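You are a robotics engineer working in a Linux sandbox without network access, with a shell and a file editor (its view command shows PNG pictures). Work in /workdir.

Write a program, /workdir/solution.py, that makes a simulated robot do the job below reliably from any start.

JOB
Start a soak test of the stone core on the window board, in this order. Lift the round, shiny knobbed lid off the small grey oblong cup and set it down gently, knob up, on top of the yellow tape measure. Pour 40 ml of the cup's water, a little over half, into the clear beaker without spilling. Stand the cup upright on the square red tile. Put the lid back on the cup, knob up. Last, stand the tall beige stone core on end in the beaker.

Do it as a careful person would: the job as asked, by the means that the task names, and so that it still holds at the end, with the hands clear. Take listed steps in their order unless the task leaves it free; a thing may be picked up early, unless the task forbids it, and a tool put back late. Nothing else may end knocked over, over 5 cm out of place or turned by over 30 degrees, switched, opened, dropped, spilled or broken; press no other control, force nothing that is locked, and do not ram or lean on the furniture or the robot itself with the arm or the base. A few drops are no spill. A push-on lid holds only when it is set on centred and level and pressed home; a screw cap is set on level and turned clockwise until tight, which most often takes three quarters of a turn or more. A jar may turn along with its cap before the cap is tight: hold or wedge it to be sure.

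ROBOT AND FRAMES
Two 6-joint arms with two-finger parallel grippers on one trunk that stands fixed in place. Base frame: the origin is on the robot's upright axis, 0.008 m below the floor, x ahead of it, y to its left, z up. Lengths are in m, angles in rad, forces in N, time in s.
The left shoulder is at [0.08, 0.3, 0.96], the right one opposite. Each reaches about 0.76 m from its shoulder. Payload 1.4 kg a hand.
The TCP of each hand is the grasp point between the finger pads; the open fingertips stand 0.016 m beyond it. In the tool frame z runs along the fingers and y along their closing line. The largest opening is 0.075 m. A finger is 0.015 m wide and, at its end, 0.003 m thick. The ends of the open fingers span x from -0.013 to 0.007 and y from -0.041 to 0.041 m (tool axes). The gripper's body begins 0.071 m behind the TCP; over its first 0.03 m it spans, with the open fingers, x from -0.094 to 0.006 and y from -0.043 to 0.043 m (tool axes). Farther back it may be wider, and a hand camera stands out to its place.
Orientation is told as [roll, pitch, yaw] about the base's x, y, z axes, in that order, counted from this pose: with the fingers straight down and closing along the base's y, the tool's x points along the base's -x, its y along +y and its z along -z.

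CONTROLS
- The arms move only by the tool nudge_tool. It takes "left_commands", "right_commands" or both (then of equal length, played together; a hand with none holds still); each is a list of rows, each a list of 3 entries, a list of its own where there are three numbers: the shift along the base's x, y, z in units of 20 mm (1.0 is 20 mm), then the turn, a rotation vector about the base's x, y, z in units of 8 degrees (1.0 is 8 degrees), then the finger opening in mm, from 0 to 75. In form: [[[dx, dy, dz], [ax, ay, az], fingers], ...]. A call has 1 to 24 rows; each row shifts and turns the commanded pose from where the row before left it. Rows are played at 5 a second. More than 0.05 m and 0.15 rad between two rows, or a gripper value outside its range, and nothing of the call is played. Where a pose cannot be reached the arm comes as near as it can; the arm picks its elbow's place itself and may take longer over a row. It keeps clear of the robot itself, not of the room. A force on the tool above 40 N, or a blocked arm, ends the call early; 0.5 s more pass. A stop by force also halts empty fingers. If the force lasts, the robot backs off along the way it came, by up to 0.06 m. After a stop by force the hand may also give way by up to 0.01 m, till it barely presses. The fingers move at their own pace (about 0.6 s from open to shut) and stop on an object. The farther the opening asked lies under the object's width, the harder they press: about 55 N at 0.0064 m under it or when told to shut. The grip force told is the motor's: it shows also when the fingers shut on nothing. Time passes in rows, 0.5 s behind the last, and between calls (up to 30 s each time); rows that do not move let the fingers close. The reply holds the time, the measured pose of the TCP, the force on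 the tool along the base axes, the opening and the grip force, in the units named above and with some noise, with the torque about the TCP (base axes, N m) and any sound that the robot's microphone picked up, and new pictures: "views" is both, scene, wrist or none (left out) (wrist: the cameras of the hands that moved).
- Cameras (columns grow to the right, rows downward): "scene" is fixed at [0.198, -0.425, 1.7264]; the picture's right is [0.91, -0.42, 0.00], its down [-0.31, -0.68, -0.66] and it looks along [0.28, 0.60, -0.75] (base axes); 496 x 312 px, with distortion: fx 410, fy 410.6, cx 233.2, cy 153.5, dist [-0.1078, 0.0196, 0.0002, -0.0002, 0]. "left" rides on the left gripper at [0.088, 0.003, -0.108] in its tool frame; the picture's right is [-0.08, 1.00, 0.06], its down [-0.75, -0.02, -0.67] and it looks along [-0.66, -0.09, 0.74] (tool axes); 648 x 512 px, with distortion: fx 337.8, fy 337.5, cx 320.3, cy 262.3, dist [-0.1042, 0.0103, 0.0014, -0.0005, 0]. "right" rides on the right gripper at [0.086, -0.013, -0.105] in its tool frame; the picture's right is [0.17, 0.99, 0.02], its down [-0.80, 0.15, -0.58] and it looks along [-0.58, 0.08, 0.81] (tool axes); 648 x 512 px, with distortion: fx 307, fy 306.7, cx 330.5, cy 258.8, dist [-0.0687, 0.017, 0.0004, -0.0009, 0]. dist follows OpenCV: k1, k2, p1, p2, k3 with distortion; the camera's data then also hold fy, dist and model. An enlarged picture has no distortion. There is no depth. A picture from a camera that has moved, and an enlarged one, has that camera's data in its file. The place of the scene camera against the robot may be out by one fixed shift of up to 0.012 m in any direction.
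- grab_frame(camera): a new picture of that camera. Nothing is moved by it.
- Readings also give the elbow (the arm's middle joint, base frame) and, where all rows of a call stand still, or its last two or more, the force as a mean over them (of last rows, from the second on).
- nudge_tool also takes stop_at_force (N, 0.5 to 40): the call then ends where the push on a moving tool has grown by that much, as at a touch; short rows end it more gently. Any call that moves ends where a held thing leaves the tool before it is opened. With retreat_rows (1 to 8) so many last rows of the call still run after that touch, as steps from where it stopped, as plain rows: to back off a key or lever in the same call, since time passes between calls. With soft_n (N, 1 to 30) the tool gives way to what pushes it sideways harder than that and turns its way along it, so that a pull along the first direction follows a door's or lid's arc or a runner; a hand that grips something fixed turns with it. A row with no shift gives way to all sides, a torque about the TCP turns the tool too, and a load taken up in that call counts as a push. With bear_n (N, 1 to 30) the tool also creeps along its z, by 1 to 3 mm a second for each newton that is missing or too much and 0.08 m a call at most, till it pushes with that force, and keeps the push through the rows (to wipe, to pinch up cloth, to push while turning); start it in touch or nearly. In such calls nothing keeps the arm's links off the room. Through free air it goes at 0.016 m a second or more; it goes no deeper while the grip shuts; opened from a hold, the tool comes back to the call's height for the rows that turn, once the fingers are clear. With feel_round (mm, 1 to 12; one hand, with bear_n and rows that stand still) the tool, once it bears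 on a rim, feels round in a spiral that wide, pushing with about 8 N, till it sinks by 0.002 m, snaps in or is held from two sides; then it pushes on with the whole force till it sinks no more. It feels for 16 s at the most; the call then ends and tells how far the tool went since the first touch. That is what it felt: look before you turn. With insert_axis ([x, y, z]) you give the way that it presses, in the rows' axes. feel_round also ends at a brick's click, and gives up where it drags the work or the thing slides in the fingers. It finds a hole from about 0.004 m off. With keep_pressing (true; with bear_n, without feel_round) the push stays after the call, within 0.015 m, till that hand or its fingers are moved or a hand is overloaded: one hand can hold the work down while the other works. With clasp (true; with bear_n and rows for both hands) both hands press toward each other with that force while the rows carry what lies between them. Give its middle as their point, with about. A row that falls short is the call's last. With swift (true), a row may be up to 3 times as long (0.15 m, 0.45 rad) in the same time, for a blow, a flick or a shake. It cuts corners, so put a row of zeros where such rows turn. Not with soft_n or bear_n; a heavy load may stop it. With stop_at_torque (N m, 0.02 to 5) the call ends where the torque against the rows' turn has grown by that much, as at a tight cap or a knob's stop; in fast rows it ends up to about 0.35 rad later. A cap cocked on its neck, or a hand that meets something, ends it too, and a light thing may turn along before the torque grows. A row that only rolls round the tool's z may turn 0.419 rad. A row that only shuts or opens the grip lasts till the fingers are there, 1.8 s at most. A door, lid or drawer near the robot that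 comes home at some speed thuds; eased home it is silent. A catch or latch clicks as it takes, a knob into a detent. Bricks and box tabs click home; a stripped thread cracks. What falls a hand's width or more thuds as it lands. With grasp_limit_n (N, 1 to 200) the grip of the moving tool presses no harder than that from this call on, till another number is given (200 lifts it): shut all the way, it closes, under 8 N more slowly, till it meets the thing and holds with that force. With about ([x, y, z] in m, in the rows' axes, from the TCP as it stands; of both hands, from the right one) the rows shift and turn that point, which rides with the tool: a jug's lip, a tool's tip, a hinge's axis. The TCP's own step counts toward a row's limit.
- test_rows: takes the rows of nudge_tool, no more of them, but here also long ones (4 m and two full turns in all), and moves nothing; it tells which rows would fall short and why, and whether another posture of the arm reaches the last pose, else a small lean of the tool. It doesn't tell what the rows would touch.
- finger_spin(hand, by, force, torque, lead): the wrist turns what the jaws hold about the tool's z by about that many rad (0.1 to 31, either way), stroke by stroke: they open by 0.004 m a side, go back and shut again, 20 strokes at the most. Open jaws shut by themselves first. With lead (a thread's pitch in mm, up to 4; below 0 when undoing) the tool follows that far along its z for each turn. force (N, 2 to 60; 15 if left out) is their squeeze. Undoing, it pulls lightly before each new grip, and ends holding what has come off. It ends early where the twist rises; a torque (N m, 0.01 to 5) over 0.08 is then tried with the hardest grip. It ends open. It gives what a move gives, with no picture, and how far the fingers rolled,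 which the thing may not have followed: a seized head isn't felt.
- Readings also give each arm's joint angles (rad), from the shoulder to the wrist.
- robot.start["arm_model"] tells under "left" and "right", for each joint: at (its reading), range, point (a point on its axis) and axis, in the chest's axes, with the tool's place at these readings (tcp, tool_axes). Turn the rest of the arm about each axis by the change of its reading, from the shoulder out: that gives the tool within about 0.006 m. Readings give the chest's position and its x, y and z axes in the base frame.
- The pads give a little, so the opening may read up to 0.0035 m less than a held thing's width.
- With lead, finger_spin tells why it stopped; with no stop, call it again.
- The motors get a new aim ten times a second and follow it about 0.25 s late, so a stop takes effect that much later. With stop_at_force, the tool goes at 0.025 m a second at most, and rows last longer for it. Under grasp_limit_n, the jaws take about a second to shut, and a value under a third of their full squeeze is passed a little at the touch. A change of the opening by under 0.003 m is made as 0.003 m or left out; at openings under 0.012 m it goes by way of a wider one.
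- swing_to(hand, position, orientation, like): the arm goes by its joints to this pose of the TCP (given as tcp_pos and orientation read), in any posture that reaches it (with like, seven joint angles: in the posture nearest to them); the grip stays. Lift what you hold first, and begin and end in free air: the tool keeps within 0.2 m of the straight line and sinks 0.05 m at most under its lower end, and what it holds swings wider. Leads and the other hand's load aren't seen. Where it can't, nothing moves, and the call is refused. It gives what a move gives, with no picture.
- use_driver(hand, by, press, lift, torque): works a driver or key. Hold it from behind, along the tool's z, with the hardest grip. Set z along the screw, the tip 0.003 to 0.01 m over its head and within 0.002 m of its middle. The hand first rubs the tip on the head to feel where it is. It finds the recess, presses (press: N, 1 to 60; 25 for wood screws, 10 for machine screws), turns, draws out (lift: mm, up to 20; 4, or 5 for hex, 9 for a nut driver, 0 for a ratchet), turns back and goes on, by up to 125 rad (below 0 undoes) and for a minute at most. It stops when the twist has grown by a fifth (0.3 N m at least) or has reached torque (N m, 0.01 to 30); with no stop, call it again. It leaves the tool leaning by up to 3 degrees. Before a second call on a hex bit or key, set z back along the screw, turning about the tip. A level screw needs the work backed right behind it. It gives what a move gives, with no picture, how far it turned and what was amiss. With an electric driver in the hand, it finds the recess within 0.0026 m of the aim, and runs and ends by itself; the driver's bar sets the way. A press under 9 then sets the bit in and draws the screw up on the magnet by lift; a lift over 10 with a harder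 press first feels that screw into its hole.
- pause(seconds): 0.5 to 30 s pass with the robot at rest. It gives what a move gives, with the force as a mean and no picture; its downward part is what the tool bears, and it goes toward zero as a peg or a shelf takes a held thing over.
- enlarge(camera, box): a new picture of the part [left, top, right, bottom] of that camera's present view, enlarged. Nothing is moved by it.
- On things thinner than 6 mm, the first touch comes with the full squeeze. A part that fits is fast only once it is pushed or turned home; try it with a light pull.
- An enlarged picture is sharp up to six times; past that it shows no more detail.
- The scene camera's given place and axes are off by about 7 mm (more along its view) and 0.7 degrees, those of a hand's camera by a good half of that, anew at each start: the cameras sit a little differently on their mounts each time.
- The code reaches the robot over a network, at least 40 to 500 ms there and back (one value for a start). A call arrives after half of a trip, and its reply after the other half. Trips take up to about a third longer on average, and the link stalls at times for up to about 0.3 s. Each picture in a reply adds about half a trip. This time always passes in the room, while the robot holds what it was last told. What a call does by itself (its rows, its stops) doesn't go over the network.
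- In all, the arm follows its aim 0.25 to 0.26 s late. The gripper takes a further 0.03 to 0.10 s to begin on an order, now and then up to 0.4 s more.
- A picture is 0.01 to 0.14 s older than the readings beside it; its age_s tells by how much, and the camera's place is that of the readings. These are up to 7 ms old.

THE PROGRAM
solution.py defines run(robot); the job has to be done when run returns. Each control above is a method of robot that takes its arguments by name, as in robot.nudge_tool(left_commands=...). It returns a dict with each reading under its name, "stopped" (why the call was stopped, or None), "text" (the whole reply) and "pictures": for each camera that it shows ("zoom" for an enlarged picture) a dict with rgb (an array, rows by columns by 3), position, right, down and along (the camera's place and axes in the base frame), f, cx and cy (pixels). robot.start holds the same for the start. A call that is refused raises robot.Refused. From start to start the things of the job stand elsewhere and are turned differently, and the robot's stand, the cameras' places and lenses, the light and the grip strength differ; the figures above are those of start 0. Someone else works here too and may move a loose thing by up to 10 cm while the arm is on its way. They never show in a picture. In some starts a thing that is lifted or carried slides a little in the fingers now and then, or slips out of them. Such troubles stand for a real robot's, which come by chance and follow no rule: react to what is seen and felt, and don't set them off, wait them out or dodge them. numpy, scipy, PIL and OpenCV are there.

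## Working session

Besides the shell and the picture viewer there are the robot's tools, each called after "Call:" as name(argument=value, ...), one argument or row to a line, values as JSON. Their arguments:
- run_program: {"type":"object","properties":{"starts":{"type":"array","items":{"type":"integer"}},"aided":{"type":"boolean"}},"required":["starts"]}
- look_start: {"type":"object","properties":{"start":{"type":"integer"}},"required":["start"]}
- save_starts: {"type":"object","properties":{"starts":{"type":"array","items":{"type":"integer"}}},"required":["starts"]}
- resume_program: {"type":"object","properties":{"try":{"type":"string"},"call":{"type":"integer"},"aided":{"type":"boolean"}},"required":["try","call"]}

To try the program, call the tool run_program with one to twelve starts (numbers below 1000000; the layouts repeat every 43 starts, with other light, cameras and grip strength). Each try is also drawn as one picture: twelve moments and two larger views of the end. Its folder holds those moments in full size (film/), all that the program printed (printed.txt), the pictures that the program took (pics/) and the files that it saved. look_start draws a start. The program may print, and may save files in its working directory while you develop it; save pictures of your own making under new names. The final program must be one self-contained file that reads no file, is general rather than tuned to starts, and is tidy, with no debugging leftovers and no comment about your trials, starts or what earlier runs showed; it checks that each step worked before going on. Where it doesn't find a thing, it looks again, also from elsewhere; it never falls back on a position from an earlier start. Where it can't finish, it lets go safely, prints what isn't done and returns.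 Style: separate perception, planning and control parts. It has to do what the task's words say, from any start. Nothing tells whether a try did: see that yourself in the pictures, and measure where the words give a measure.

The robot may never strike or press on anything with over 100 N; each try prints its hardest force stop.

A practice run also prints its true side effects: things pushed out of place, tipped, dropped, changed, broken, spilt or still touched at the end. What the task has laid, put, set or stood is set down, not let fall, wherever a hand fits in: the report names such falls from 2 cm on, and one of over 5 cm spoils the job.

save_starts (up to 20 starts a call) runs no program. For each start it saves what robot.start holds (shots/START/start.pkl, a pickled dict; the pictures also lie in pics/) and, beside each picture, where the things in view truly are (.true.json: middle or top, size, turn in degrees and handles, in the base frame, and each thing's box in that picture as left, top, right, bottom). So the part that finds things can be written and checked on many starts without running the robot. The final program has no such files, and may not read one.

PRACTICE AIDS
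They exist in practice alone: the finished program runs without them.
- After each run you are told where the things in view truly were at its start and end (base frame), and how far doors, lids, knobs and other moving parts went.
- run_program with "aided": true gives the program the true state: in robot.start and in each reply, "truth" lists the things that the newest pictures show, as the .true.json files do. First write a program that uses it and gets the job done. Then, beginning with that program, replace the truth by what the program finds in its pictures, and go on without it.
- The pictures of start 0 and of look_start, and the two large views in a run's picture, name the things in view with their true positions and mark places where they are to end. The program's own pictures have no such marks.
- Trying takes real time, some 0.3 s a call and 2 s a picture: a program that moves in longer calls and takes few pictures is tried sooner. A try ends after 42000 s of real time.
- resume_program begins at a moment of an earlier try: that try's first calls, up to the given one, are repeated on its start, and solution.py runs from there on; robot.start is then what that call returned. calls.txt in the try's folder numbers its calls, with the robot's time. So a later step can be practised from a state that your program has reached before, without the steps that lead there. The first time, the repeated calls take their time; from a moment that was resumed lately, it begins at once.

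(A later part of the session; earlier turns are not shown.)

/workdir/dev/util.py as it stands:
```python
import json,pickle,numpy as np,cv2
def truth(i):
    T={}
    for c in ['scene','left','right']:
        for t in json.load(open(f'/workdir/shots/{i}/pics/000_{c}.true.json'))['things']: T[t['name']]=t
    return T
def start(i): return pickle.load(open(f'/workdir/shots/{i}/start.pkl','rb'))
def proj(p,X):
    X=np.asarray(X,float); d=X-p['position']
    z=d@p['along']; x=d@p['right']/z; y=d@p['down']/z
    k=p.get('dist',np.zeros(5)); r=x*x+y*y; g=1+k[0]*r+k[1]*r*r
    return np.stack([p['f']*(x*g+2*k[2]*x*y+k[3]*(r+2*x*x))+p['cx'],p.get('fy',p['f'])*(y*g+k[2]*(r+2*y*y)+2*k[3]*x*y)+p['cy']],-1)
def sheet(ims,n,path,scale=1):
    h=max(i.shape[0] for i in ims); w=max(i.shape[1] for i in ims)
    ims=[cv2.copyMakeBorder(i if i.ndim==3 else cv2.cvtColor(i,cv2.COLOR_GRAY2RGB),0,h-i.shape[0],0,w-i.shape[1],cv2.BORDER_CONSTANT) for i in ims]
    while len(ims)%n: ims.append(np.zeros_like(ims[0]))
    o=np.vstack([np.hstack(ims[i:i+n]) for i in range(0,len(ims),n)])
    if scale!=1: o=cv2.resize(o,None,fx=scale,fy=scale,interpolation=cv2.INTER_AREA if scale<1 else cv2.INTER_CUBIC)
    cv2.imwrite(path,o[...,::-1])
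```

View /workdir/tmp/a.png

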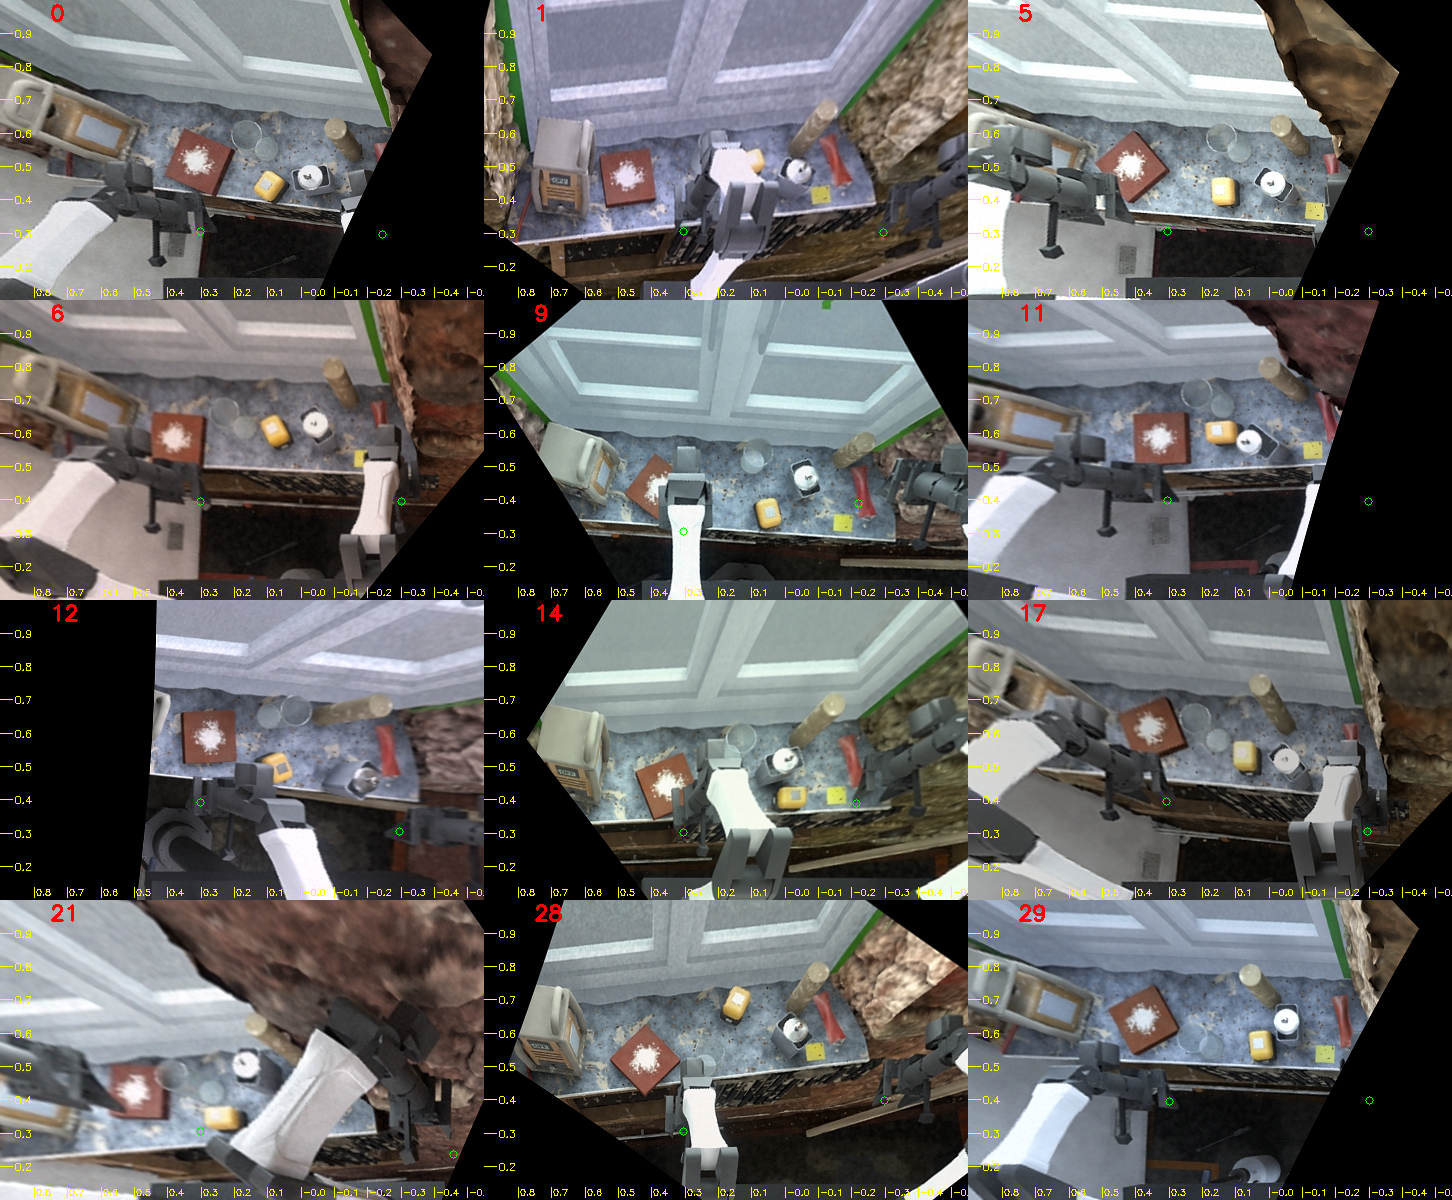

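```bash
cd /workdir; python3 - <<'E'
import sys; sys.path.insert(0,'dev')
from util import *
for i in list(range(33))+[43,44,50,54,86]:
    d=start(i); m=d['arm_model']['left']
    R=np.array(m['tool_axes']).T
    out=[]
    for s in ['left','right']:
        m=d['arm_model'][s];R=np.array(m['tool_axes']).T;p=d['pictures'][s]
        out.append(str(np.round((p['position']-d[s+'_tcp_pos'])@R*1000).astype(int))+str(np.round(p['along']@R,2))+str(p['rgb'].shape[:2]))
    print(i,d['chest position'],np.round(d['left_joint angles'],2)[[1,3,4]],*out,d['pictures']['scene']['rgb'].shape[:2],d['pictures']['left']['model'])
E
```

```text
0 [-0.0, -0.0001, 0.9599] [0.13 2.06 0.95] [  87    3 -108][-0.66 -0.09  0.74](512, 648) [  85  -13 -105][-0.58  0.08  0.81](512, 648) (312, 496) radial
1 [-0.0, 0.0, 0.9601] [0.14 2.06 0.94] [  87   10 -108][-0.58 -0.07  0.81](512, 648) [  86   -8 -107][-0.59  0.05  0.8 ](512, 648) (312, 496) radial
2 [0.0001, 0.0, 0.9602] [0.08 1.53 1.53] [  80   11 -106][-0.6  -0.07  0.8 ](512, 648) [  76   -3 -103][-0.63  0.13  0.77](512, 648) (312, 496) radial
3 [0.0, -0.0001, 0.9602] [0.13 2.08 0.93] [  82    4 -106][-0.59 -0.06  0.8 ](512, 648) [  81  -11 -105][-0.66  0.08  0.74](512, 648) (312, 496) radial
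4 [0.0001, 0.0, 0.9599] [0.09 1.53 1.54] [  80    6 -109][-0.6   0.01  0.8 ](512, 648) [  80   -7 -105][-0.66  0.08  0.74](512, 648) (312, 496) radial
5 [0.0001, 0.0001, 0.9602] [0.08 1.54 1.51] [  76    2 -104][-0.59 -0.11  0.8 ](512, 648) [  76   -7 -105][-0.59  0.11  0.8 ](512, 648) (312, 496) radial
6 [0.0002, 0.0001, 0.9597] [0.46 1.62 1.07] [  80   12 -107][-0.58 -0.1   0.81](512, 648) [  82  -12 -109][-0.65  0.02  0.76](512, 648) (312, 496) radial
7 [0.0, -0.0001, 0.96] [0.14 2.07 0.94] [  78   10 -107][-0.66 -0.11  0.75](512, 648) [  83   -6 -108][-0.57  0.06  0.82](512, 648) (312, 496) radial
8 [-0.0001, -0.0001, 0.96] [0.09 1.53 1.53] [  83   11 -104][-0.66  0.01  0.75](512, 648) [  89   -2 -109][-0.62  0.11  0.78](512, 648) (312, 496) radial
9 [0.0, -0.0, 0.9601] [0.08 1.54 1.52] [  76    4 -103][-0.58 -0.    0.82](512, 648) [  87   -7 -107][-0.67  0.02  0.74](512, 648) (312, 496) radial
10 [-0.0, 0.0001, 0.9601] [0.14 2.06 0.94] [  86    7 -107][-0.67 -0.08  0.74](512, 648) [  83   -5 -108][-0.66  0.07  0.74](512, 648) (312, 496) radial
11 [0.0001, 0.0003, 0.96] [0.47 1.63 1.04] [  80    6 -108][-0.67 -0.04  0.74](512, 648) [  77   -5 -103][-0.6   0.11  0.79](512, 648) (312, 496) radial
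12 [0.0, 0.0001, 0.9601] [0.46 1.61 1.09] [  79    8 -106][-0.66 -0.01  0.75](512, 648) [  85   -8 -106][-0.57  0.08  0.82](512, 648) (312, 496) radial
13 [0.0001, -0.0, 0.96] [0.09 1.53 1.53] [  82   11 -108][-0.62 -0.03  0.78](512, 648) [  86  -11 -109][-0.58  0.05  0.81](512, 648) (312, 496) radial
14 [0.0, 0.0, 0.96] [0.13 2.05 0.97] [  79    4 -103][-0.62 -0.13  0.78](512, 648) [  86   -7 -107][-0.63  0.1   0.77](512, 648) (312, 496) radial
15 [0.0001, -0.0, 0.9599] [0.14 2.06 0.93] [  84   11 -106][-0.6  -0.05  0.8 ](512, 648) [  81   -6 -105][-0.64  0.03  0.77](512, 648) (312, 496) radial
16 [0.0003, -0.0001, 0.9598] [0.14 2.06 0.94] [  88    8 -109][-0.67 -0.13  0.74](512, 648) [  75   -6 -104][-0.66  0.03  0.75](512, 648) (312, 496) radial
17 [0.0001, 0.0002, 0.9599] [0.47 1.62 1.05] [  83    8 -105][-0.53 -0.12  0.84](512, 648) [  84   -6 -107][-0.66  0.03  0.76](512, 648) (312, 496) radial
18 [-0.0, 0.0, 0.9599] [0.14 2.07 0.94] [  77    8 -106][-0.64 -0.07  0.76](512, 648) [  81   -1 -105][-0.58  0.12  0.81](512, 648) (312, 496) radial
19 [-0.0, 0.0001, 0.9599] [0.13 2.06 0.94] [  86    7 -107][-0.63 -0.12  0.76](512, 648) [  83   -8 -106][-0.66  0.08  0.75](512, 648) (312, 496) radial
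20 [0.0001, -0.0, 0.96] [0.14 2.06 0.96] [  80   11 -103][-0.58 -0.11  0.81](512, 648) [  81   -9 -109][-0.58  0.01  0.82](512, 648) (312, 496) radial
21 [0.0, 0.0001, 0.9601] [0.08 1.53 1.54] [  80    2 -108][-0.56 -0.06  0.83](512, 648) [  87  -12 -108][-0.57  0.03  0.82](512, 648) (312, 496) radial
22 [-0.0, -0.0, 0.9601] [0.13 2.05 0.97] [  82   12 -104][-0.63 -0.11  0.77](512, 648) [  80   -2 -105][-0.57  0.    0.82](512, 648) (312, 496) radial
23 [0.0, -0.0, 0.9598] [0.47 1.63 1.05] [  83   12 -104][-0.57  0.01  0.82](512, 648) [  86   -8 -107][-0.53  0.09  0.84](512, 648) (312, 496) radial
24 [-0.0001, 0.0, 0.9599] [0.14 2.07 0.93] [  85    9 -105][-0.66 -0.09  0.75](512, 648) [  83  -14 -107][-0.65 -0.    0.76](512, 648) (312, 496) radial
25 [-0.0001, -0.0001, 0.96] [0.13 2.08 0.94] [  79   11 -108][-0.66 -0.    0.75](512, 648) [  86   -6 -106][-0.58  0.1   0.81](512, 648) (312, 496) radial
26 [0.0001, 0.0001, 0.9602] [0.08 1.52 1.52] [  84    9 -107][-0.64 -0.11  0.76](512, 648) [  84   -5 -106][-0.57  0.12  0.81](512, 648) (312, 496) radial
27 [0.0, 0.0001, 0.96] [0.08 1.53 1.53] [  84   10 -106][-0.66 -0.12  0.74](512, 648) [  80   -2 -103][-0.59  0.07  0.81](512, 648) (312, 496) radial
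28 [0.0001, -0.0001, 0.96] [0.14 2.06 0.94] [  78    3 -103][-0.59 -0.1   0.8 ](512, 648) [  80  -13 -108][-0.64  0.12  0.76](512, 648) (312, 496) radial
29 [-0.0, 0.0001, 0.9601] [0.46 1.63 1.05] [  79    2 -104][-0.67 -0.11  0.74](512, 648) [  84  -13 -108][-0.6  0.1  0.8](512, 648) (312, 496) radial
30 [0.0, 0.0001, 0.96] [0.13 2.07 0.93] [  83    6 -105][-0.63 -0.05  0.77](512, 648) [  81   -5 -103][-0.58  0.04  0.81](512, 648) (312, 496) radial
31 [0.0001, -0.0, 0.9602] [0.14 2.06 0.93] [  83    9 -107][-0.63 -0.13  0.77](512, 648) [  85   -7 -108][-0.63  0.11  0.77](512, 648) (312, 496) radial
32 [-0.0001, -0.0001, 0.9599] [0.46 1.62 1.05] [  85   12 -105][-0.57 -0.11  0.81](512, 648) [  84   -7 -109][-0.67  0.03  0.74](512, 648) (312, 496) radial
43 [-0.0, 0.0, 0.96] [0.13 2.06 0.95] [  87    7 -106][-0.65 -0.    0.76](512, 648) [  84   -5 -108][-0.58 -0.01  0.82](512, 648) (312, 496) radial
44 [-0.0001, 0.0001, 0.9601] [0.14 2.07 0.94] [  84   12 -106][-0.61 -0.07  0.79](512, 648) [  77   -5 -104][-0.65  0.13  0.75](512, 648) (312, 496) radial
50 [0.0001, 0.0001, 0.9599] [0.14 2.07 0.94] [  87   12 -109][-0.66 -0.12  0.74](512, 648) [  76   -7 -104][-0.61  0.04  0.79](512, 648) (312, 496) radial
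54 [-0.0, -0.0, 0.9599] [0.47 1.63 1.04] [  84   12 -106][-0.57 -0.06  0.82](512, 648) [  80   -2 -108][-0.63  0.    0.78](512, 648) (312, 496) radial
86 [-0.0, -0.0001, 0.9599] [0.13 2.06 0.96] [  82    4 -105][-0.62  0.01  0.79](512, 648) [  87   -4 -108][-0.66  0.07  0.75](512, 648) (312, 496) radial
```

```bash
cd /workdir; cat > dev/kin.py <<'E'
import numpy as np, pickle, time
from scipy.spatial.transform import Rotation as Rot
def rv(v): return Rot.from_rotvec(v).as_matrix()
def logR(R): return Rot.from_matrix(R).as_rotvec()
DOWN=np.diag([-1.,1,-1])
def toolR(pitch,yaw,roll=0):
    "degrees: pitch from straight down toward azimuth yaw; roll about the fingers"
    p,y,r=np.radians([pitch,yaw,roll]); return rv([0,0,y])@rv([0,-p,0])@DOWN@rv([0,0,r])
class Kin:
    def __init__(s,start,side):
        m=start['arm_model'][side]; k=[0,1,3,4,5,6]
        s.at=np.array(m['at'])[k]; s.rng=np.array(m['range'])[k]
        c=np.array([0,0,.96]); s.pt=np.array(m['point'])[k]+c; s.ax=np.array(m['axis'])[k]; s.ax/=np.linalg.norm(s.ax,axis=1)[:,None]
        s.tcp=np.array(m['tcp'])+c; s.R=Rot.from_matrix(np.array(m['tool_axes']).T).as_matrix()
        s.sg=-1 if side=='left' else 1
        s.w=(s.pt[4]-s.tcp)@s.R; s.w[0]=((s.pt[5]-s.tcp)@s.R)[0]; s.w[1]=0
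    def fk(s,q,all=False):
        R=np.eye(3); t=np.zeros(3); P=[];A=[]
        for i in range(6):
            P.append(R@s.pt[i]+t);A.append(R@s.ax[i])
            Ri=rv(s.ax[i]*(q[i]-s.at[i])); t=t+R@(s.pt[i]-Ri@s.pt[i]); R=R@Ri
        if all: return R@s.tcp+t,R@s.R,np.array(P),np.array(A)
        return R@s.tcp+t,R@s.R
    def ik(s,p,R,q0):
        q=np.array(q0,float)
        for _ in range(60):
            p1,R1,P,A=s.fk(q,True); e=np.r_[p-p1,0.2*logR(R@R1.T)]
            if np.linalg.norm(e)<1e-5: break
            J=np.vstack([np.cross(A,p1-P).T,0.2*A.T]); d=np.linalg.solve(J.T@J+1e-5*np.eye(6),J.T@e)
            q=np.clip(q+d*min(1,0.4/np.abs(d).max()),s.rng[:,0],s.rng[:,1])
        return q,np.linalg.norm(e)
class Arm:
    def __init__(s,robot,side,log):
        s.robot=robot;s.side=side;s.k=Kin(robot.start,side) if 'arm_model' in robot.start else None;s.log=log;s.upd(robot.start); s.cp=s.p.copy(); s.cR=s.R.copy(); s.g=75
    def upd(s,r):
        s.r=r;s.p=np.array(r[s.side+'_tcp_pos']);s.R=Rot.from_euler('xyz',r[s.side+'_orientation']).as_matrix()@DOWN
        s.q=np.array(r[s.side+'_joint angles'])[[0,1,3,4,5,6]]
    def play(s,poses,g=None,**kw):
        rows=[]
        if g is not None: s.g=g
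        for p,R in poses:
            rows.append([((p-s.cp)/0.02).tolist(),(np.degrees(logR(R@s.cR.T))/8).tolist(),s.g]); s.cp=np.array(p);s.cR=R
        v=kw.pop('views',None)
        for i in range(0,len(rows),24):
            k=dict(kw)
            if v and i+24>=len(rows): k['views']=v
            r=s.robot.nudge_tool(**{s.side+'_commands':rows[i:i+24]},**k); s.upd(r)
            if r['stopped']: print('STOP',r['stopped']); break
        r['cmd']=(s.side,s.cp.copy(),s.cR.copy()); s.log.append(r)
        print(s.side,'t',r['time_s'],'p',s.p,'err mm',np.round((s.p-s.cp)*1000,1),'deg',np.round(np.degrees(logR(s.R@s.cR.T)),2),'F',r[s.side+'_wrist_force'],'open',r[s.side+'_opening'])
        return r
    def line(s,p,R=None,step=0.03,astep=0.1,hold=1,**kw):
        R=s.cR if R is None else R; p=np.array(p,float); w=logR(R@s.cR.T)
        n=int(max(1,np.ceil(np.linalg.norm(p-s.cp)/step),np.ceil(np.linalg.norm(w)/astep)))
        return s.play([(s.cp+(p-s.cp)*t,rv(w*t)@s.cR) for t in list(np.arange(1,n+1)/n)+[1]*hold],**kw)
E
cat > dev/ex1.py <<'E'
def run(robot):
    import os; print(os.getcwd(), os.listdir('.'))
    log=[robot.start]
    try:
        print(robot.start['truth'])
        L=Arm(robot,'left',log)
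        for i in range(2): r=L.line(L.cp)
        print(r['text']); print(r.keys())
        L.line([0.29,0.30,1.02],toolR(5,0))
        for p,a in [([.36,.30,1.12],(25,0)),([.36,.22,1.12],(25,-15)),([.35,.12,1.12],(25,-35)),([.38,.03,1.10],(25,-40)),([.42,.08,1.10],(35,-10)),([.42,.10,1.06],(20,-30,40)),([.42,.10,1.06],(20,-30,-40))]:
            r=L.line(p,toolR(*a),views='wrist',hold=2)
        print(r['text'])
        r=L.line([.40,-.02,1.03],toolR(25,-40),views='wrist',hold=2)
        for t in r['truth']['left'] if isinstance(r['truth'],dict) and 'left' in r['truth'] else (r['truth']['things'] if isinstance(r['truth'],dict) else r['truth']):
            print(t)
        for box in [[100,100,420,353],[230,200,360,300],[240,140,330,210]]:
            z=robot.enlarge(camera='left' if box[0]==100 else 'scene',box=box); log.append(z); print(z['text'],{k:(v if k!='rgb' else v.shape) for k,v in z['pictures']['zoom'].items()})
    finally:
        pickle.dump(log,open('log.pkl','wb'))
E
cat dev/kin.py dev/ex1.py > solution.py; python3 - <<'E'
import sys; sys.path.insert(0,'/workdir/dev')
from util import *; from kin import *
k=Kin(start(0),'left'); print(k.w,(k.pt-k.tcp)@k.R)
for p,a in [([.36,.30,1.12],(25,0)),([.36,.22,1.12],(25,-15)),([.35,.12,1.12],(25,-35)),([.38,.03,1.10],(25,-40)),([.42,.08,1.10],(35,-10)),([.42,.10,1.06],(20,-30,40)),([.42,.10,1.06],(20,-30,-40)),([.40,-.02,1.03],(25,-40))]:
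    print(k.ik(np.array(p),toolR(*a),k.at))
E
```

```text
[-0.04396932  0.         -0.16634924] [[ 2.45055535e-01 -8.14919023e-04 -3.11717937e-02]
 [ 2.25126723e-01 -9.40933632e-04 -7.21063337e-02]
 [ 1.90279227e-01 -2.45771127e-03 -3.33762619e-01]
 [-4.39790031e-02 -5.21860961e-04 -2.40277891e-01]
 [-8.35060406e-02  2.04576261e-04 -1.66349239e-01]
 [-4.39693232e-02 -3.39620088e-05 -1.30978615e-01]]
(array([2.20116339e-04, 1.38242802e-02, 1.24456012e+00, 1.44686648e+00,
       1.57087765e+00, 1.69949464e-04]), np.float64(1.2919995729564287e-06))
(array([ 2.60686496e-01,  5.44036315e-02,  1.20229520e+00,  1.44854975e+00,
        1.57031425e+00, -1.03824693e-03]), np.float64(4.269554557392874e-06))
(array([ 0.55027058,  0.18215552,  1.055787  ,  1.4680144 ,  1.54519074,
       -0.05495989]), np.float64(3.1310080673724305e-07))
(array([0.70123608, 0.52801121, 0.65442292, 1.5228071 , 1.57209652,
       0.00278401]), np.float64(7.96734908214975e-06))
(array([0.60784148, 0.31644334, 1.02998048, 1.22903571, 1.81399083,
       0.36222266]), np.float64(4.440979181895042e-07))
(array([ 0.57923541,  0.42566188,  0.99109356,  1.37625628,  1.58982773,
       -0.64587493]), np.float64(7.909564197938523e-07))
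(array([0.4332969 , 0.43131941, 0.98262105, 1.3798809 , 1.53992494,
       0.61321681]), np.float64(3.661050122169713e-07))
(array([0.7592318 , 0.60056203, 0.8516242 , 1.25377884, 1.59659187,
       0.0553591 ]), np.float64(4.708686898719528e-07))
```

Call:
run_program(
  starts=[0],
  aided=true,
)

```text
start 0: the program ran to its end; ended at 25 s after 14 calls; force stops 0; side effects: none; picture: runs/003_start0/film.png
truly, at the start (base frame, m): plug middle [0.442, -0.056, 0.961], turned 100.0 degrees; tape measure middle [0.431, 0.08, 0.899], turned 145.0 degrees; gauging cup middle [0.442, -0.056, 0.91], turned 100.0 degrees; test beaker middle [0.55, 0.109, 0.918], turned 87.0 degrees; lifted quarry tile middle [0.505, 0.3, 0.883], turned 157.0 degrees; stone core middle [0.543, -0.148, 0.945], turned -9.0 degrees; yellow card middle [0.402, -0.178, 0.874], its own corners [[0.381, -0.148, 0.873], [0.374, -0.202, 0.873], [0.424, -0.208, 0.873], [0.43, -0.154, 0.873]], 100% lying open; scrap of red barrier tape middle [0.493, -0.242, 0.878], its own corners [[0.414, -0.227, 0.873], [0.421, -0.278, 0.877], [0.572, -0.258, 0.875], [0.567, -0.209, 0.873]], 81% lying open; tape measure hook middle [0.398, 0.103, 0.885], slid to -0.0 (shut 0.0, open 0.07); laser level power button middle [0.521, 0.597, 0.915], slid to -0.0 (shut 0.0, open 0.003); laser level middle [0.584, 0.573, 0.993], turned -111.0 degrees; laser level head middle [0.589, 0.571, 1.028], turned to 0.0 degrees (shut 0.0, open 360.0)
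truly, at the end (base frame, m): plug middle [0.442, -0.056, 0.961], turned 100.0 degrees; tape measure middle [0.431, 0.08, 0.899], turned 145.0 degrees; gauging cup middle [0.442, -0.056, 0.91], turned 100.0 degrees; test beaker middle [0.55, 0.109, 0.918], turned 87.0 degrees; lifted quarry tile middle [0.505, 0.3, 0.883], turned 157.0 degrees; stone core middle [0.543, -0.148, 0.945], turned -9.0 degrees; yellow card middle [0.402, -0.178, 0.874], its own corners [[0.381, -0.148, 0.873], [0.374, -0.202, 0.873], [0.424, -0.208, 0.873], [0.43, -0.154, 0.873]], 100% lying open; scrap of red barrier tape middle [0.493, -0.242, 0.878], its own corners [[0.414, -0.227, 0.873], [0.421, -0.278, 0.877], [0.572, -0.258, 0.875], [0.567, -0.209, 0.873]], 81% lying open
truly, parts that move: tape measure hook slides from 0 (shut) to 70 (open) mm: -0 at the start, -0 to -0 on the way, -0 at the end; laser level power button slides from 0 (shut) to 3 (open) mm: -0 at the start, -0 to -0 on the way, -0 at the end; laser level head turns from 0 (shut) to 360 (open) degrees: 0 at the start, 0 to 0 on the way, 0 at the end
3  2.2  0.7] deg [0.03 0.37 0.6 ] F [-1.8, 1.5, -0.7] open 0.075
{'name': 'plug', 'centre': [0.442, -0.056, 0.961], 'size': [0.068, 0.068, 0.027], 'yaw': 100.0, 'tilt': 0, 'foot_top_z': [0.948, 0.975], 'handles': [[0.442, -0.056, 0.97]]}
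{'name': 'tape measure', 'centre': [0.431, 0.08, 0.899], 'size': [0.079, 0.062, 0.052], 'yaw': 145.0, 'tilt': 0, 'foot_top_z': [0.873, 0.925]}
{'name': 'gauging cup', 'centre': [0.442, -0.056, 0.91], 'size': [0.1, 0.06, 0.075], 'yaw': 100.0, 'tilt': 0, 'foot_top_z': [0.873, 0.948]}
{'name': 'test beaker', 'centre': [0.55, 0.109, 0.918], 'size': [0.082, 0.08, 0.09], 'yaw': 87.0, 'tilt': 0, 'foot_top_z': [0.873, 0.963]}
{'name': 'lifted quarry tile', 'centre': [0.505, 0.3, 0.883], 'size': [0.15, 0.15, 0.02], 'yaw': 157.0, 'tilt': 0, 'foot_top_z': [0.873, 0.893]}
{'name': 'stone core', 'centre': [0.543, -0.148, 0.945], 'size': [0.056, 0.056, 0.145], 'yaw': -9.0, 'tilt': 0, 'foot_top_z': [0.873, 1.018]}
{'name': 'yellow card', 'centre': [0.402, -0.178, 0.874], 'corners': [[0.424, -0.208, 0.873], [0.43, -0.154, 0.873], [0.381, -0.148, 0.873], [0.374, -0.202, 0.873]], 'top_z': 0.874, 'own_corners': [[0.381, -0.148, 0.873], [0.374, -0.202, 0.873], [0.424, -0.208, 0.873], [0.43, -0.154, 0.873]], 'lies_open': 1.0}
{'name': 'scrap of red barrier tape', 'centre': [0.493, -0.242, 0.878], 'corners': [[0.572, -0.258, 0.875], [0.567, -0.209, 0.873], [0.414, -0.227, 0.873], [0.421, -0.278, 0.877]], 'top_z': 0.889, 'own_corners': [[0.414, -0.227, 0.873], [0.421, -0.278, 0.877], [0.572, -0.258, 0.875], [0.567, -0.209, 0.873]], 'lies_open': 0.81}
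1.89 times; it has an f, cx and cy of its own {'position': array([0.3037, 0.0636, 1.0927]), 'right': array([ 0.703 ,  0.7108, -0.0226]), 'down': array([ 0.299 , -0.2665,  0.9162]), 'along': array([ 0.6453, -0.6509, -0.4   ]), 'f': 638.4, 'cx': 450.9, 'cy': 332.5, 'age_s': 0.014, 'rgb': (513, 648, 3)}
3.01 times; it has an f, cx and cy of its own {'position': array([ 0.198 , -0.425 ,  1.7264]), 'right': array([ 0.9085, -0.4178,  0.    ]), 'down': array([-0.314 , -0.6829, -0.6596]), 'along': array([ 0.2756,  0.5993, -0.7516]), 'f': 1235.8, 'cx': 57.0, 'cy': -140.2, 'age_s': 0.036, 'rgb': (312, 496, 3)}
4.42 times; it has an f, cx and cy of its own {'position': array([ 0.198 , -0.425 ,  1.7264]), 'right': array([ 0.9085, -0.4178,  0.    ]), 'down': array([-0.314 , -0.6829, -0.6596]), 'along': array([ 0.2756,  0.5993, -0.7516]), 'f': 1812.4, 'cx': 17.2, 'cy': 60.0, 'age_s': 0.043, 'rgb': (312, 496, 3)}
```

```bash
cd /workdir; ls -R runs | head -60; cut -c1-300 runs/003_start0/printed.txt | head -70; cat runs/003_start0/calls.txt | cut -c1-200
```

```text
runs:
003_start0

runs/003_start0:
calls.txt
film
film.png
log.pkl
pics
printed.txt
solution.py

runs/003_start0/film:
00_0s.png
01_0s.png
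02_6s.png
03_6s.png
04_12s.png
05_12s.png
06_17s.png
07_17s.png
08_24s.png
09_24s.png
10_25s.png
11_25s.png

runs/003_start0/pics:
000_left.json
000_left.png
000_right.json
000_right.png
000_scene.json
000_scene.png
004_left.json
004_left.png
006_left.json
006_left.png
007_left.json
007_left.png
008_left.json
008_left.png
010_left.json
010_left.png
011_left.json
011_left.png
013_left.json
013_left.png
014_left.json
014_left.png
016_zoom.json
016_zoom.png
017_zoom.json
017_zoom.png
018_zoom.json
018_zoom.png
/workdir/runs/003_start0 ['.link', 'solution.py', 'printed.txt', 'pics']
[{'name': 'plug', 'centre': [0.442, -0.056, 0.961], 'size': [0.068, 0.068, 0.027], 'yaw': 100.0, 'tilt': 0, 'foot_top_z': [0.948, 0.975], 'handles': [[0.442, -0.056, 0.97]]}, {'name': 'tape measure', 'centre': [0.431, 0.08, 0.899], 'size': [0.079, 0.062, 0.052], 'yaw': 145.0, 'tilt': 0, 'foot_top_z'
left t 1.0 p [0.3049 0.2989 0.8876] err mm [ 0.  -0.1  0. ] deg [0. 0. 0.] F [-0.3, 1.2, -0.2] open 0.075
left t 2.1 p [0.3049 0.2989 0.8876] err mm [ 0.  -0.1  0. ] deg [0. 0. 0.] F [0.5, -0.7, 0.3] open 0.075
time_s: 2.1
left_tcp_pos: [0.3049, 0.2989, 0.8876]
left_orientation: [-0.007, 0.002, -0.007]
left_wrist_force: [0.5, -0.7, 0.3]
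left_mean force: [0.06, -0.12, 0.09]
left_moment: [0.01, -0.04, -0.01]
left_opening: 0.075
left_grasp_force: 0.0
left_joint angles: [0.002, 0.134, 0.0, 2.058, 0.951, 1.564, -0.005]
left_elbow: [0.115, 0.2999, 1.2221]
right_tcp_pos: [0.2972, -0.2474, 0.8845]
right_orientation: [-0.011, 0.006, -0.002]
right_wrist_force: [0.8, 0.4, 0.3]
right_mean force: [0.34, -0.02, 0.01]
right_moment: [-0.01, -0.01, 0.0]
right_opening: 0.075
right_grasp_force: 0.0
right_joint angles: [0.19, 0.133, 0.0, 2.073, 0.942, 1.58, 0.192]
right_elbow: [0.114, -0.29, 1.2221]
left joints allow a turn about the tool's z of: [2.094, -2.094]
chest position: [-0.0, -0.0001, 0.9599]
chest axes: [[1.0, 0.0, 0.0], [0.0, 1.0, 0.0], [0.0, 0.0, 1.0]]
dict_keys(['stopped', 'text', 'time_s', 'left_tcp_pos', 'left_orientation', 'left_wrist_force', 'left_mean force', 'left_moment', 'left_opening', 'left_grasp_force', 'left_joint angles', 'left_elbow', 'right_tcp_pos', 'right_orientation', 'right_wrist_force', 'right_mean force', 'right_moment', 'rig
left t 3.9 p [0.2919 0.299  1.014 ] err mm [ 1.9 -1.  -6. ] deg [-0.28  0.82 -0.14] F [-1.0, 0.9, -3.2] open 0.075
left t 6.0 p [0.358  0.2995 1.1223] err mm [-2.  -0.5  2.3] deg [-0.05  0.02 -0.02] F [-2.0, -0.6, -4.3] open 0.075
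left t 7.8 p [0.3575 0.2204 1.1206] err mm [-2.5  0.4  0.6] deg [-0.15  0.24 -0.11] F [-3.3, 1.2, -2.9] open 0.075
left t 9.7 p [0.3495 0.121  1.1229] err mm [-0.5  1.   2.9] deg [-0.07  0.07  0.52] F [-0.5, 1.9, -0.7] open 0.075
left t 11.6 p [0.3787 0.032  1.1014] err mm [-1.3  2.   1.4] deg [-0.06 -0.23 -0.17] F [-2.7, 3.8, -4.7] open 0.075
left t 14.0 p [0.421  0.078  1.0973] err mm [ 1.  -2.  -2.7] deg [ 0.44  0.55 -0.77] F [2.4, -1.1, 0.6] open 0.075
left t 17.4 p [0.4201 0.0983 1.0631] err mm [ 0.1 -1.7  3.1] deg [-0.29 -0.75  0.31] F [-3.3, 1.9, -2.5] open 0.075
left t 21.3 p [0.4203 0.0986 1.0567] err mm [ 0.3 -1.4 -3.3] deg [ 0.56  0.53 -0.42] F [3.8, -2.0, 2.4] open 0.075
time_s: 21.3
left_tcp_pos: [0.4203, 0.0986, 1.0567]
left_orientation: [-0.218, -0.258, 0.195]
left_wrist_force: [3.8, -2.0, 2.4]
left_mean force: [4.68, -3.11, 3.11]
left_moment: [0.07, 0.02, -0.02]
left_opening: 0.075
left_grasp_force: 0.1
left_joint angles: [0.438, 0.445, 0.0, 0.972, 1.388, 1.545, 0.611]
left_elbow: [0.1809, 0.243, 1.1979]
right_tcp_pos: [0.2972, -0.2474, 0.8845]
right_orientation: [-0.011, 0.006, -0.002]
right_wrist_force: [-0.2, -0.8, 0.1]
right_mean force: [0.08, -0.18, 0.0]
right_moment: [0.01, 0.04, -0.02]
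right_opening: 0.075
right_grasp_force: 0.2
right_joint angles: [0.19, 0.133, 0.0, 2.073, 0.942, 1.58, 0.192]
right_elbow: [0.114, -0.29, 1.2221]
left joints allow a turn about the tool's z of: [2.793, -1.396]
chest position: [-0.0, -0.0001, 0.9599]
chest axes: [[1.0, 0.0, 0.0], [0.0, 1.0, 0.0], [0.0, 0.0, 1.0]]
left t 24.2 p [ 0.3977 -0.0178  1.0307] err mm [-2.3  2.2  0.7] deg [0.03 0.37 0.6 ] F [-1.8, 1.5, -0.7] open 0.075
{'name': 'plug', 'centre': [0.442, -0.056, 0.961], 'size': [0.068, 0.068, 0.027], 'yaw': 100.0, 'tilt': 0, 'foot_top_z': [0.948, 0.975], 'handles': [[0.442, -0.056, 0.97]]}
{'name': 'tape measure', 'centre': [0.431, 0.08, 0.899], 'size': [0.079, 0.062, 0.052], 'yaw': 145.0, 'tilt': 0, 'foot_top_z': [0.873, 0.925]}
{'name': 'gauging cup', 'centre': [0.442, -0.056, 0.91], 'size': [0.1, 0.06, 0.075], 'yaw': 100.0, 'tilt': 0, 'foot_top_z': [0.873, 0.948]}
{'name': 'test beaker', 'centre': [0.55, 0.109, 0.918], 'size': [0.082, 0.08, 0.09], 'yaw': 87.0, 'tilt': 0, 'foot_top_z': [0.873, 0.963]}
{'name': 'lifted quarry tile', 'centre': [0.505, 0.3, 0.883], 'size': [0.15, 0.15, 0.02], 'yaw': 157.0, 'tilt': 0, 'foot_top_z': [0.873, 0.893]}
{'name': 'stone core', 'centre': [0.543, -0.148, 0.945], 'size': [0.056, 0.056, 0.145], 'yaw': -9.0, 'tilt': 0, 'foot_top_z': [0.873, 1.018]}
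{'name': 'yellow card', 'centre': [0.402, -0.178, 0.874], 'corners': [[0.424, -0.208, 0.873], [0.43, -0.154, 0.873], [0.381, -0.148, 0.873], [0.374, -0.202, 0.873]], 'top_z': 0.874, 'own_corners': [[0.381, -0.148, 0.873], [0.374, -0.202, 0.873], [0.424, -0.208, 0.873], [0.43, -0.154, 0.873]], 'lies_
{'name': 'scrap of red barrier tape', 'centre': [0.493, -0.242, 0.878], 'corners': [[0.572, -0.258, 0.875], [0.567, -0.209, 0.873], [0.414, -0.227, 0.873], [0.421, -0.278, 0.877]], 'top_z': 0.889, 'own_corners': [[0.414, -0.227, 0.873], [0.421, -0.278, 0.877], [0.572, -0.258, 0.875], [0.567, -0.209,
1.89 times; it has an f, cx and cy of its own {'position': array([0.3037, 0.0636, 1.0927]), 'right': array([ 0.703 ,  0.7108, -0.0226]), 'down': array([ 0.299 , -0.2665,  0.9162]), 'along': array([ 0.6453, -0.6509, -0.4   ]), 'f': 638.4, 'cx': 450.9, 'cy': 332.5, 'age_s': 0.014, 'rgb': (513, 648, 3)
3.01 times; it has an f, cx and cy of its own {'position': array([ 0.198 , -0.425 ,  1.7264]), 'right': array([ 0.9085, -0.4178,  0.    ]), 'down': array([-0.314 , -0.6829, -0.6596]), 'along': array([ 0.2756,  0.5993, -0.7516]), 'f': 1235.8, 'cx': 57.0, 'cy': -140.2, 'age_s': 0.036, 'rgb': (312, 496
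4.42 times; it has an f, cx and cy of its own {'position': array([ 0.198 , -0.425 ,  1.7264]), 'right': array([ 0.9085, -0.4178,  0.    ]), 'down': array([-0.314 , -0.6829, -0.6596]), 'along': array([ 0.2756,  0.5993, -0.7516]), 'f': 1812.4, 'cx': 17.2, 'cy': 60.0, 'age_s': 0.043, 'rgb': (312, 496, 
1 1.0 s nudge_tool
2 2.1 s nudge_tool
3 3.9 s nudge_tool
4 6.0 s nudge_tool
5 7.8 s nudge_tool
6 9.7 s nudge_tool
7 11.6 s nudge_tool
8 14.0 s nudge_tool
9 17.4 s nudge_tool
10 21.3 s nudge_tool
11 24.2 s nudge_tool
12 24.5 s enlarge
13 24.7 s enlarge
14 24.9 s enlarge
```

View /workdir/runs/003_start0/film.png

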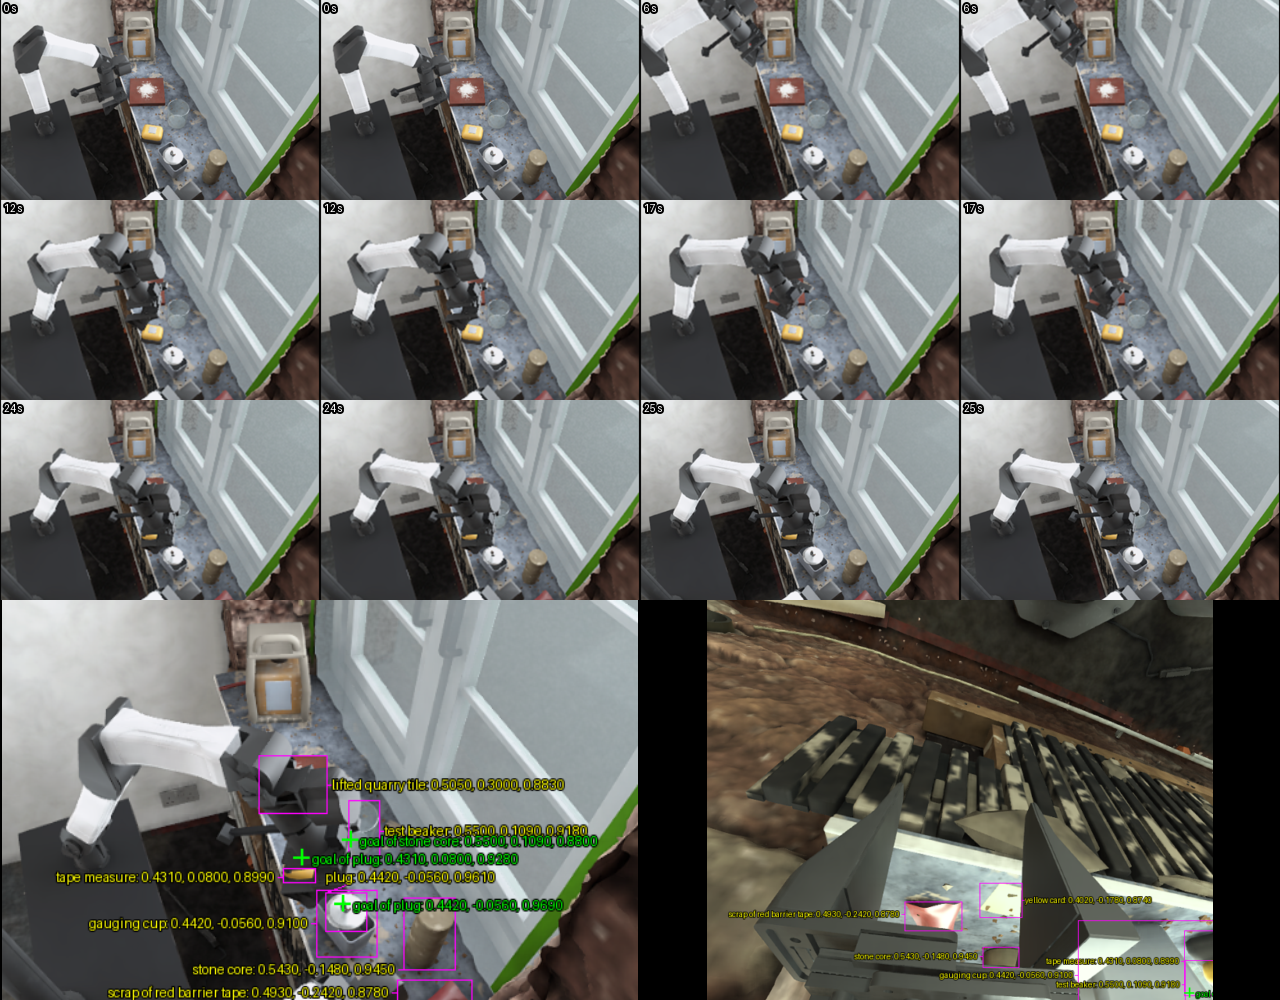

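```bash
cd /workdir; cat >> dev/util.py <<'E'
def circ(c,r,z,n=48):
    a=np.linspace(0,2*np.pi,n); return np.c_[c[0]+r*np.cos(a),c[1]+r*np.sin(a),z+0*a]
def rect(c,s,yaw,z):
    a=np.radians(yaw); u=np.array([np.cos(a),np.sin(a)]); v=np.array([-u[1],u[0]])
    P=[np.r_[np.array(c[:2])+i*u*s[0]/2+j*v*s[1]/2,z] for i,j in [(1,1),(1,-1),(-1,-1),(-1,1),(1,1)]]
    return np.vstack([np.linspace(P[i],P[i+1],10) for i in range(4)])
def curves(T):
    C=[]
    for n,t in T.items():
        if n in('plug',): C.append(circ(t['centre'],.034,t['foot_top_z'][0]))
        if n in('test beaker','stone core'): C+=[circ(t['centre'],t['size'][1]/2,z) for z in t['foot_top_z']]
        if n in('gauging cup','lifted quarry tile','tape measure'): C+=[rect(t['centre'],t['size'],t['yaw'],z) for z in t['foot_top_z']]
    return C
def draw(p,C,col=(0,255,0),im=None):
    im=p['rgb'].copy() if im is None else im
    for c in C:
        d=c-p['position']
        if ((d@p['along'])<0.4*np.linalg.norm(d,axis=1)).any(): continue
        cv2.polylines(im,[np.round(proj(p,c)*16).astype(np.int32)],False,col,1,cv2.LINE_AA,4)
    return im
def runlog(n):
    import glob; return pickle.load(open(glob.glob(f'/workdir/runs/{n:03d}_*/log.pkl')[0],'rb'))
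def flip(im): return np.ascontiguousarray(im[::-1,::-1])
E
python3 - <<'E'
import sys; sys.path.insert(0,'/workdir/dev')
from util import *
log=runlog(3); T=truth(0)
ps=[r['pictures']['left'] for r in log if 'left' in r['pictures']]
sheet([flip(draw(p,curves(T))) for p in [ps[i] for i in [1,2,3,5,6,8]]],3,'tmp/a.png')
zs=[r['pictures']['zoom'] for r in log if 'zoom' in r['pictures']]
sheet([flip(zs[0]['rgb']),zs[1]['rgb'],zs[2]['rgb']],3,'tmp/b.png')
E
```

```text
(no output)
```

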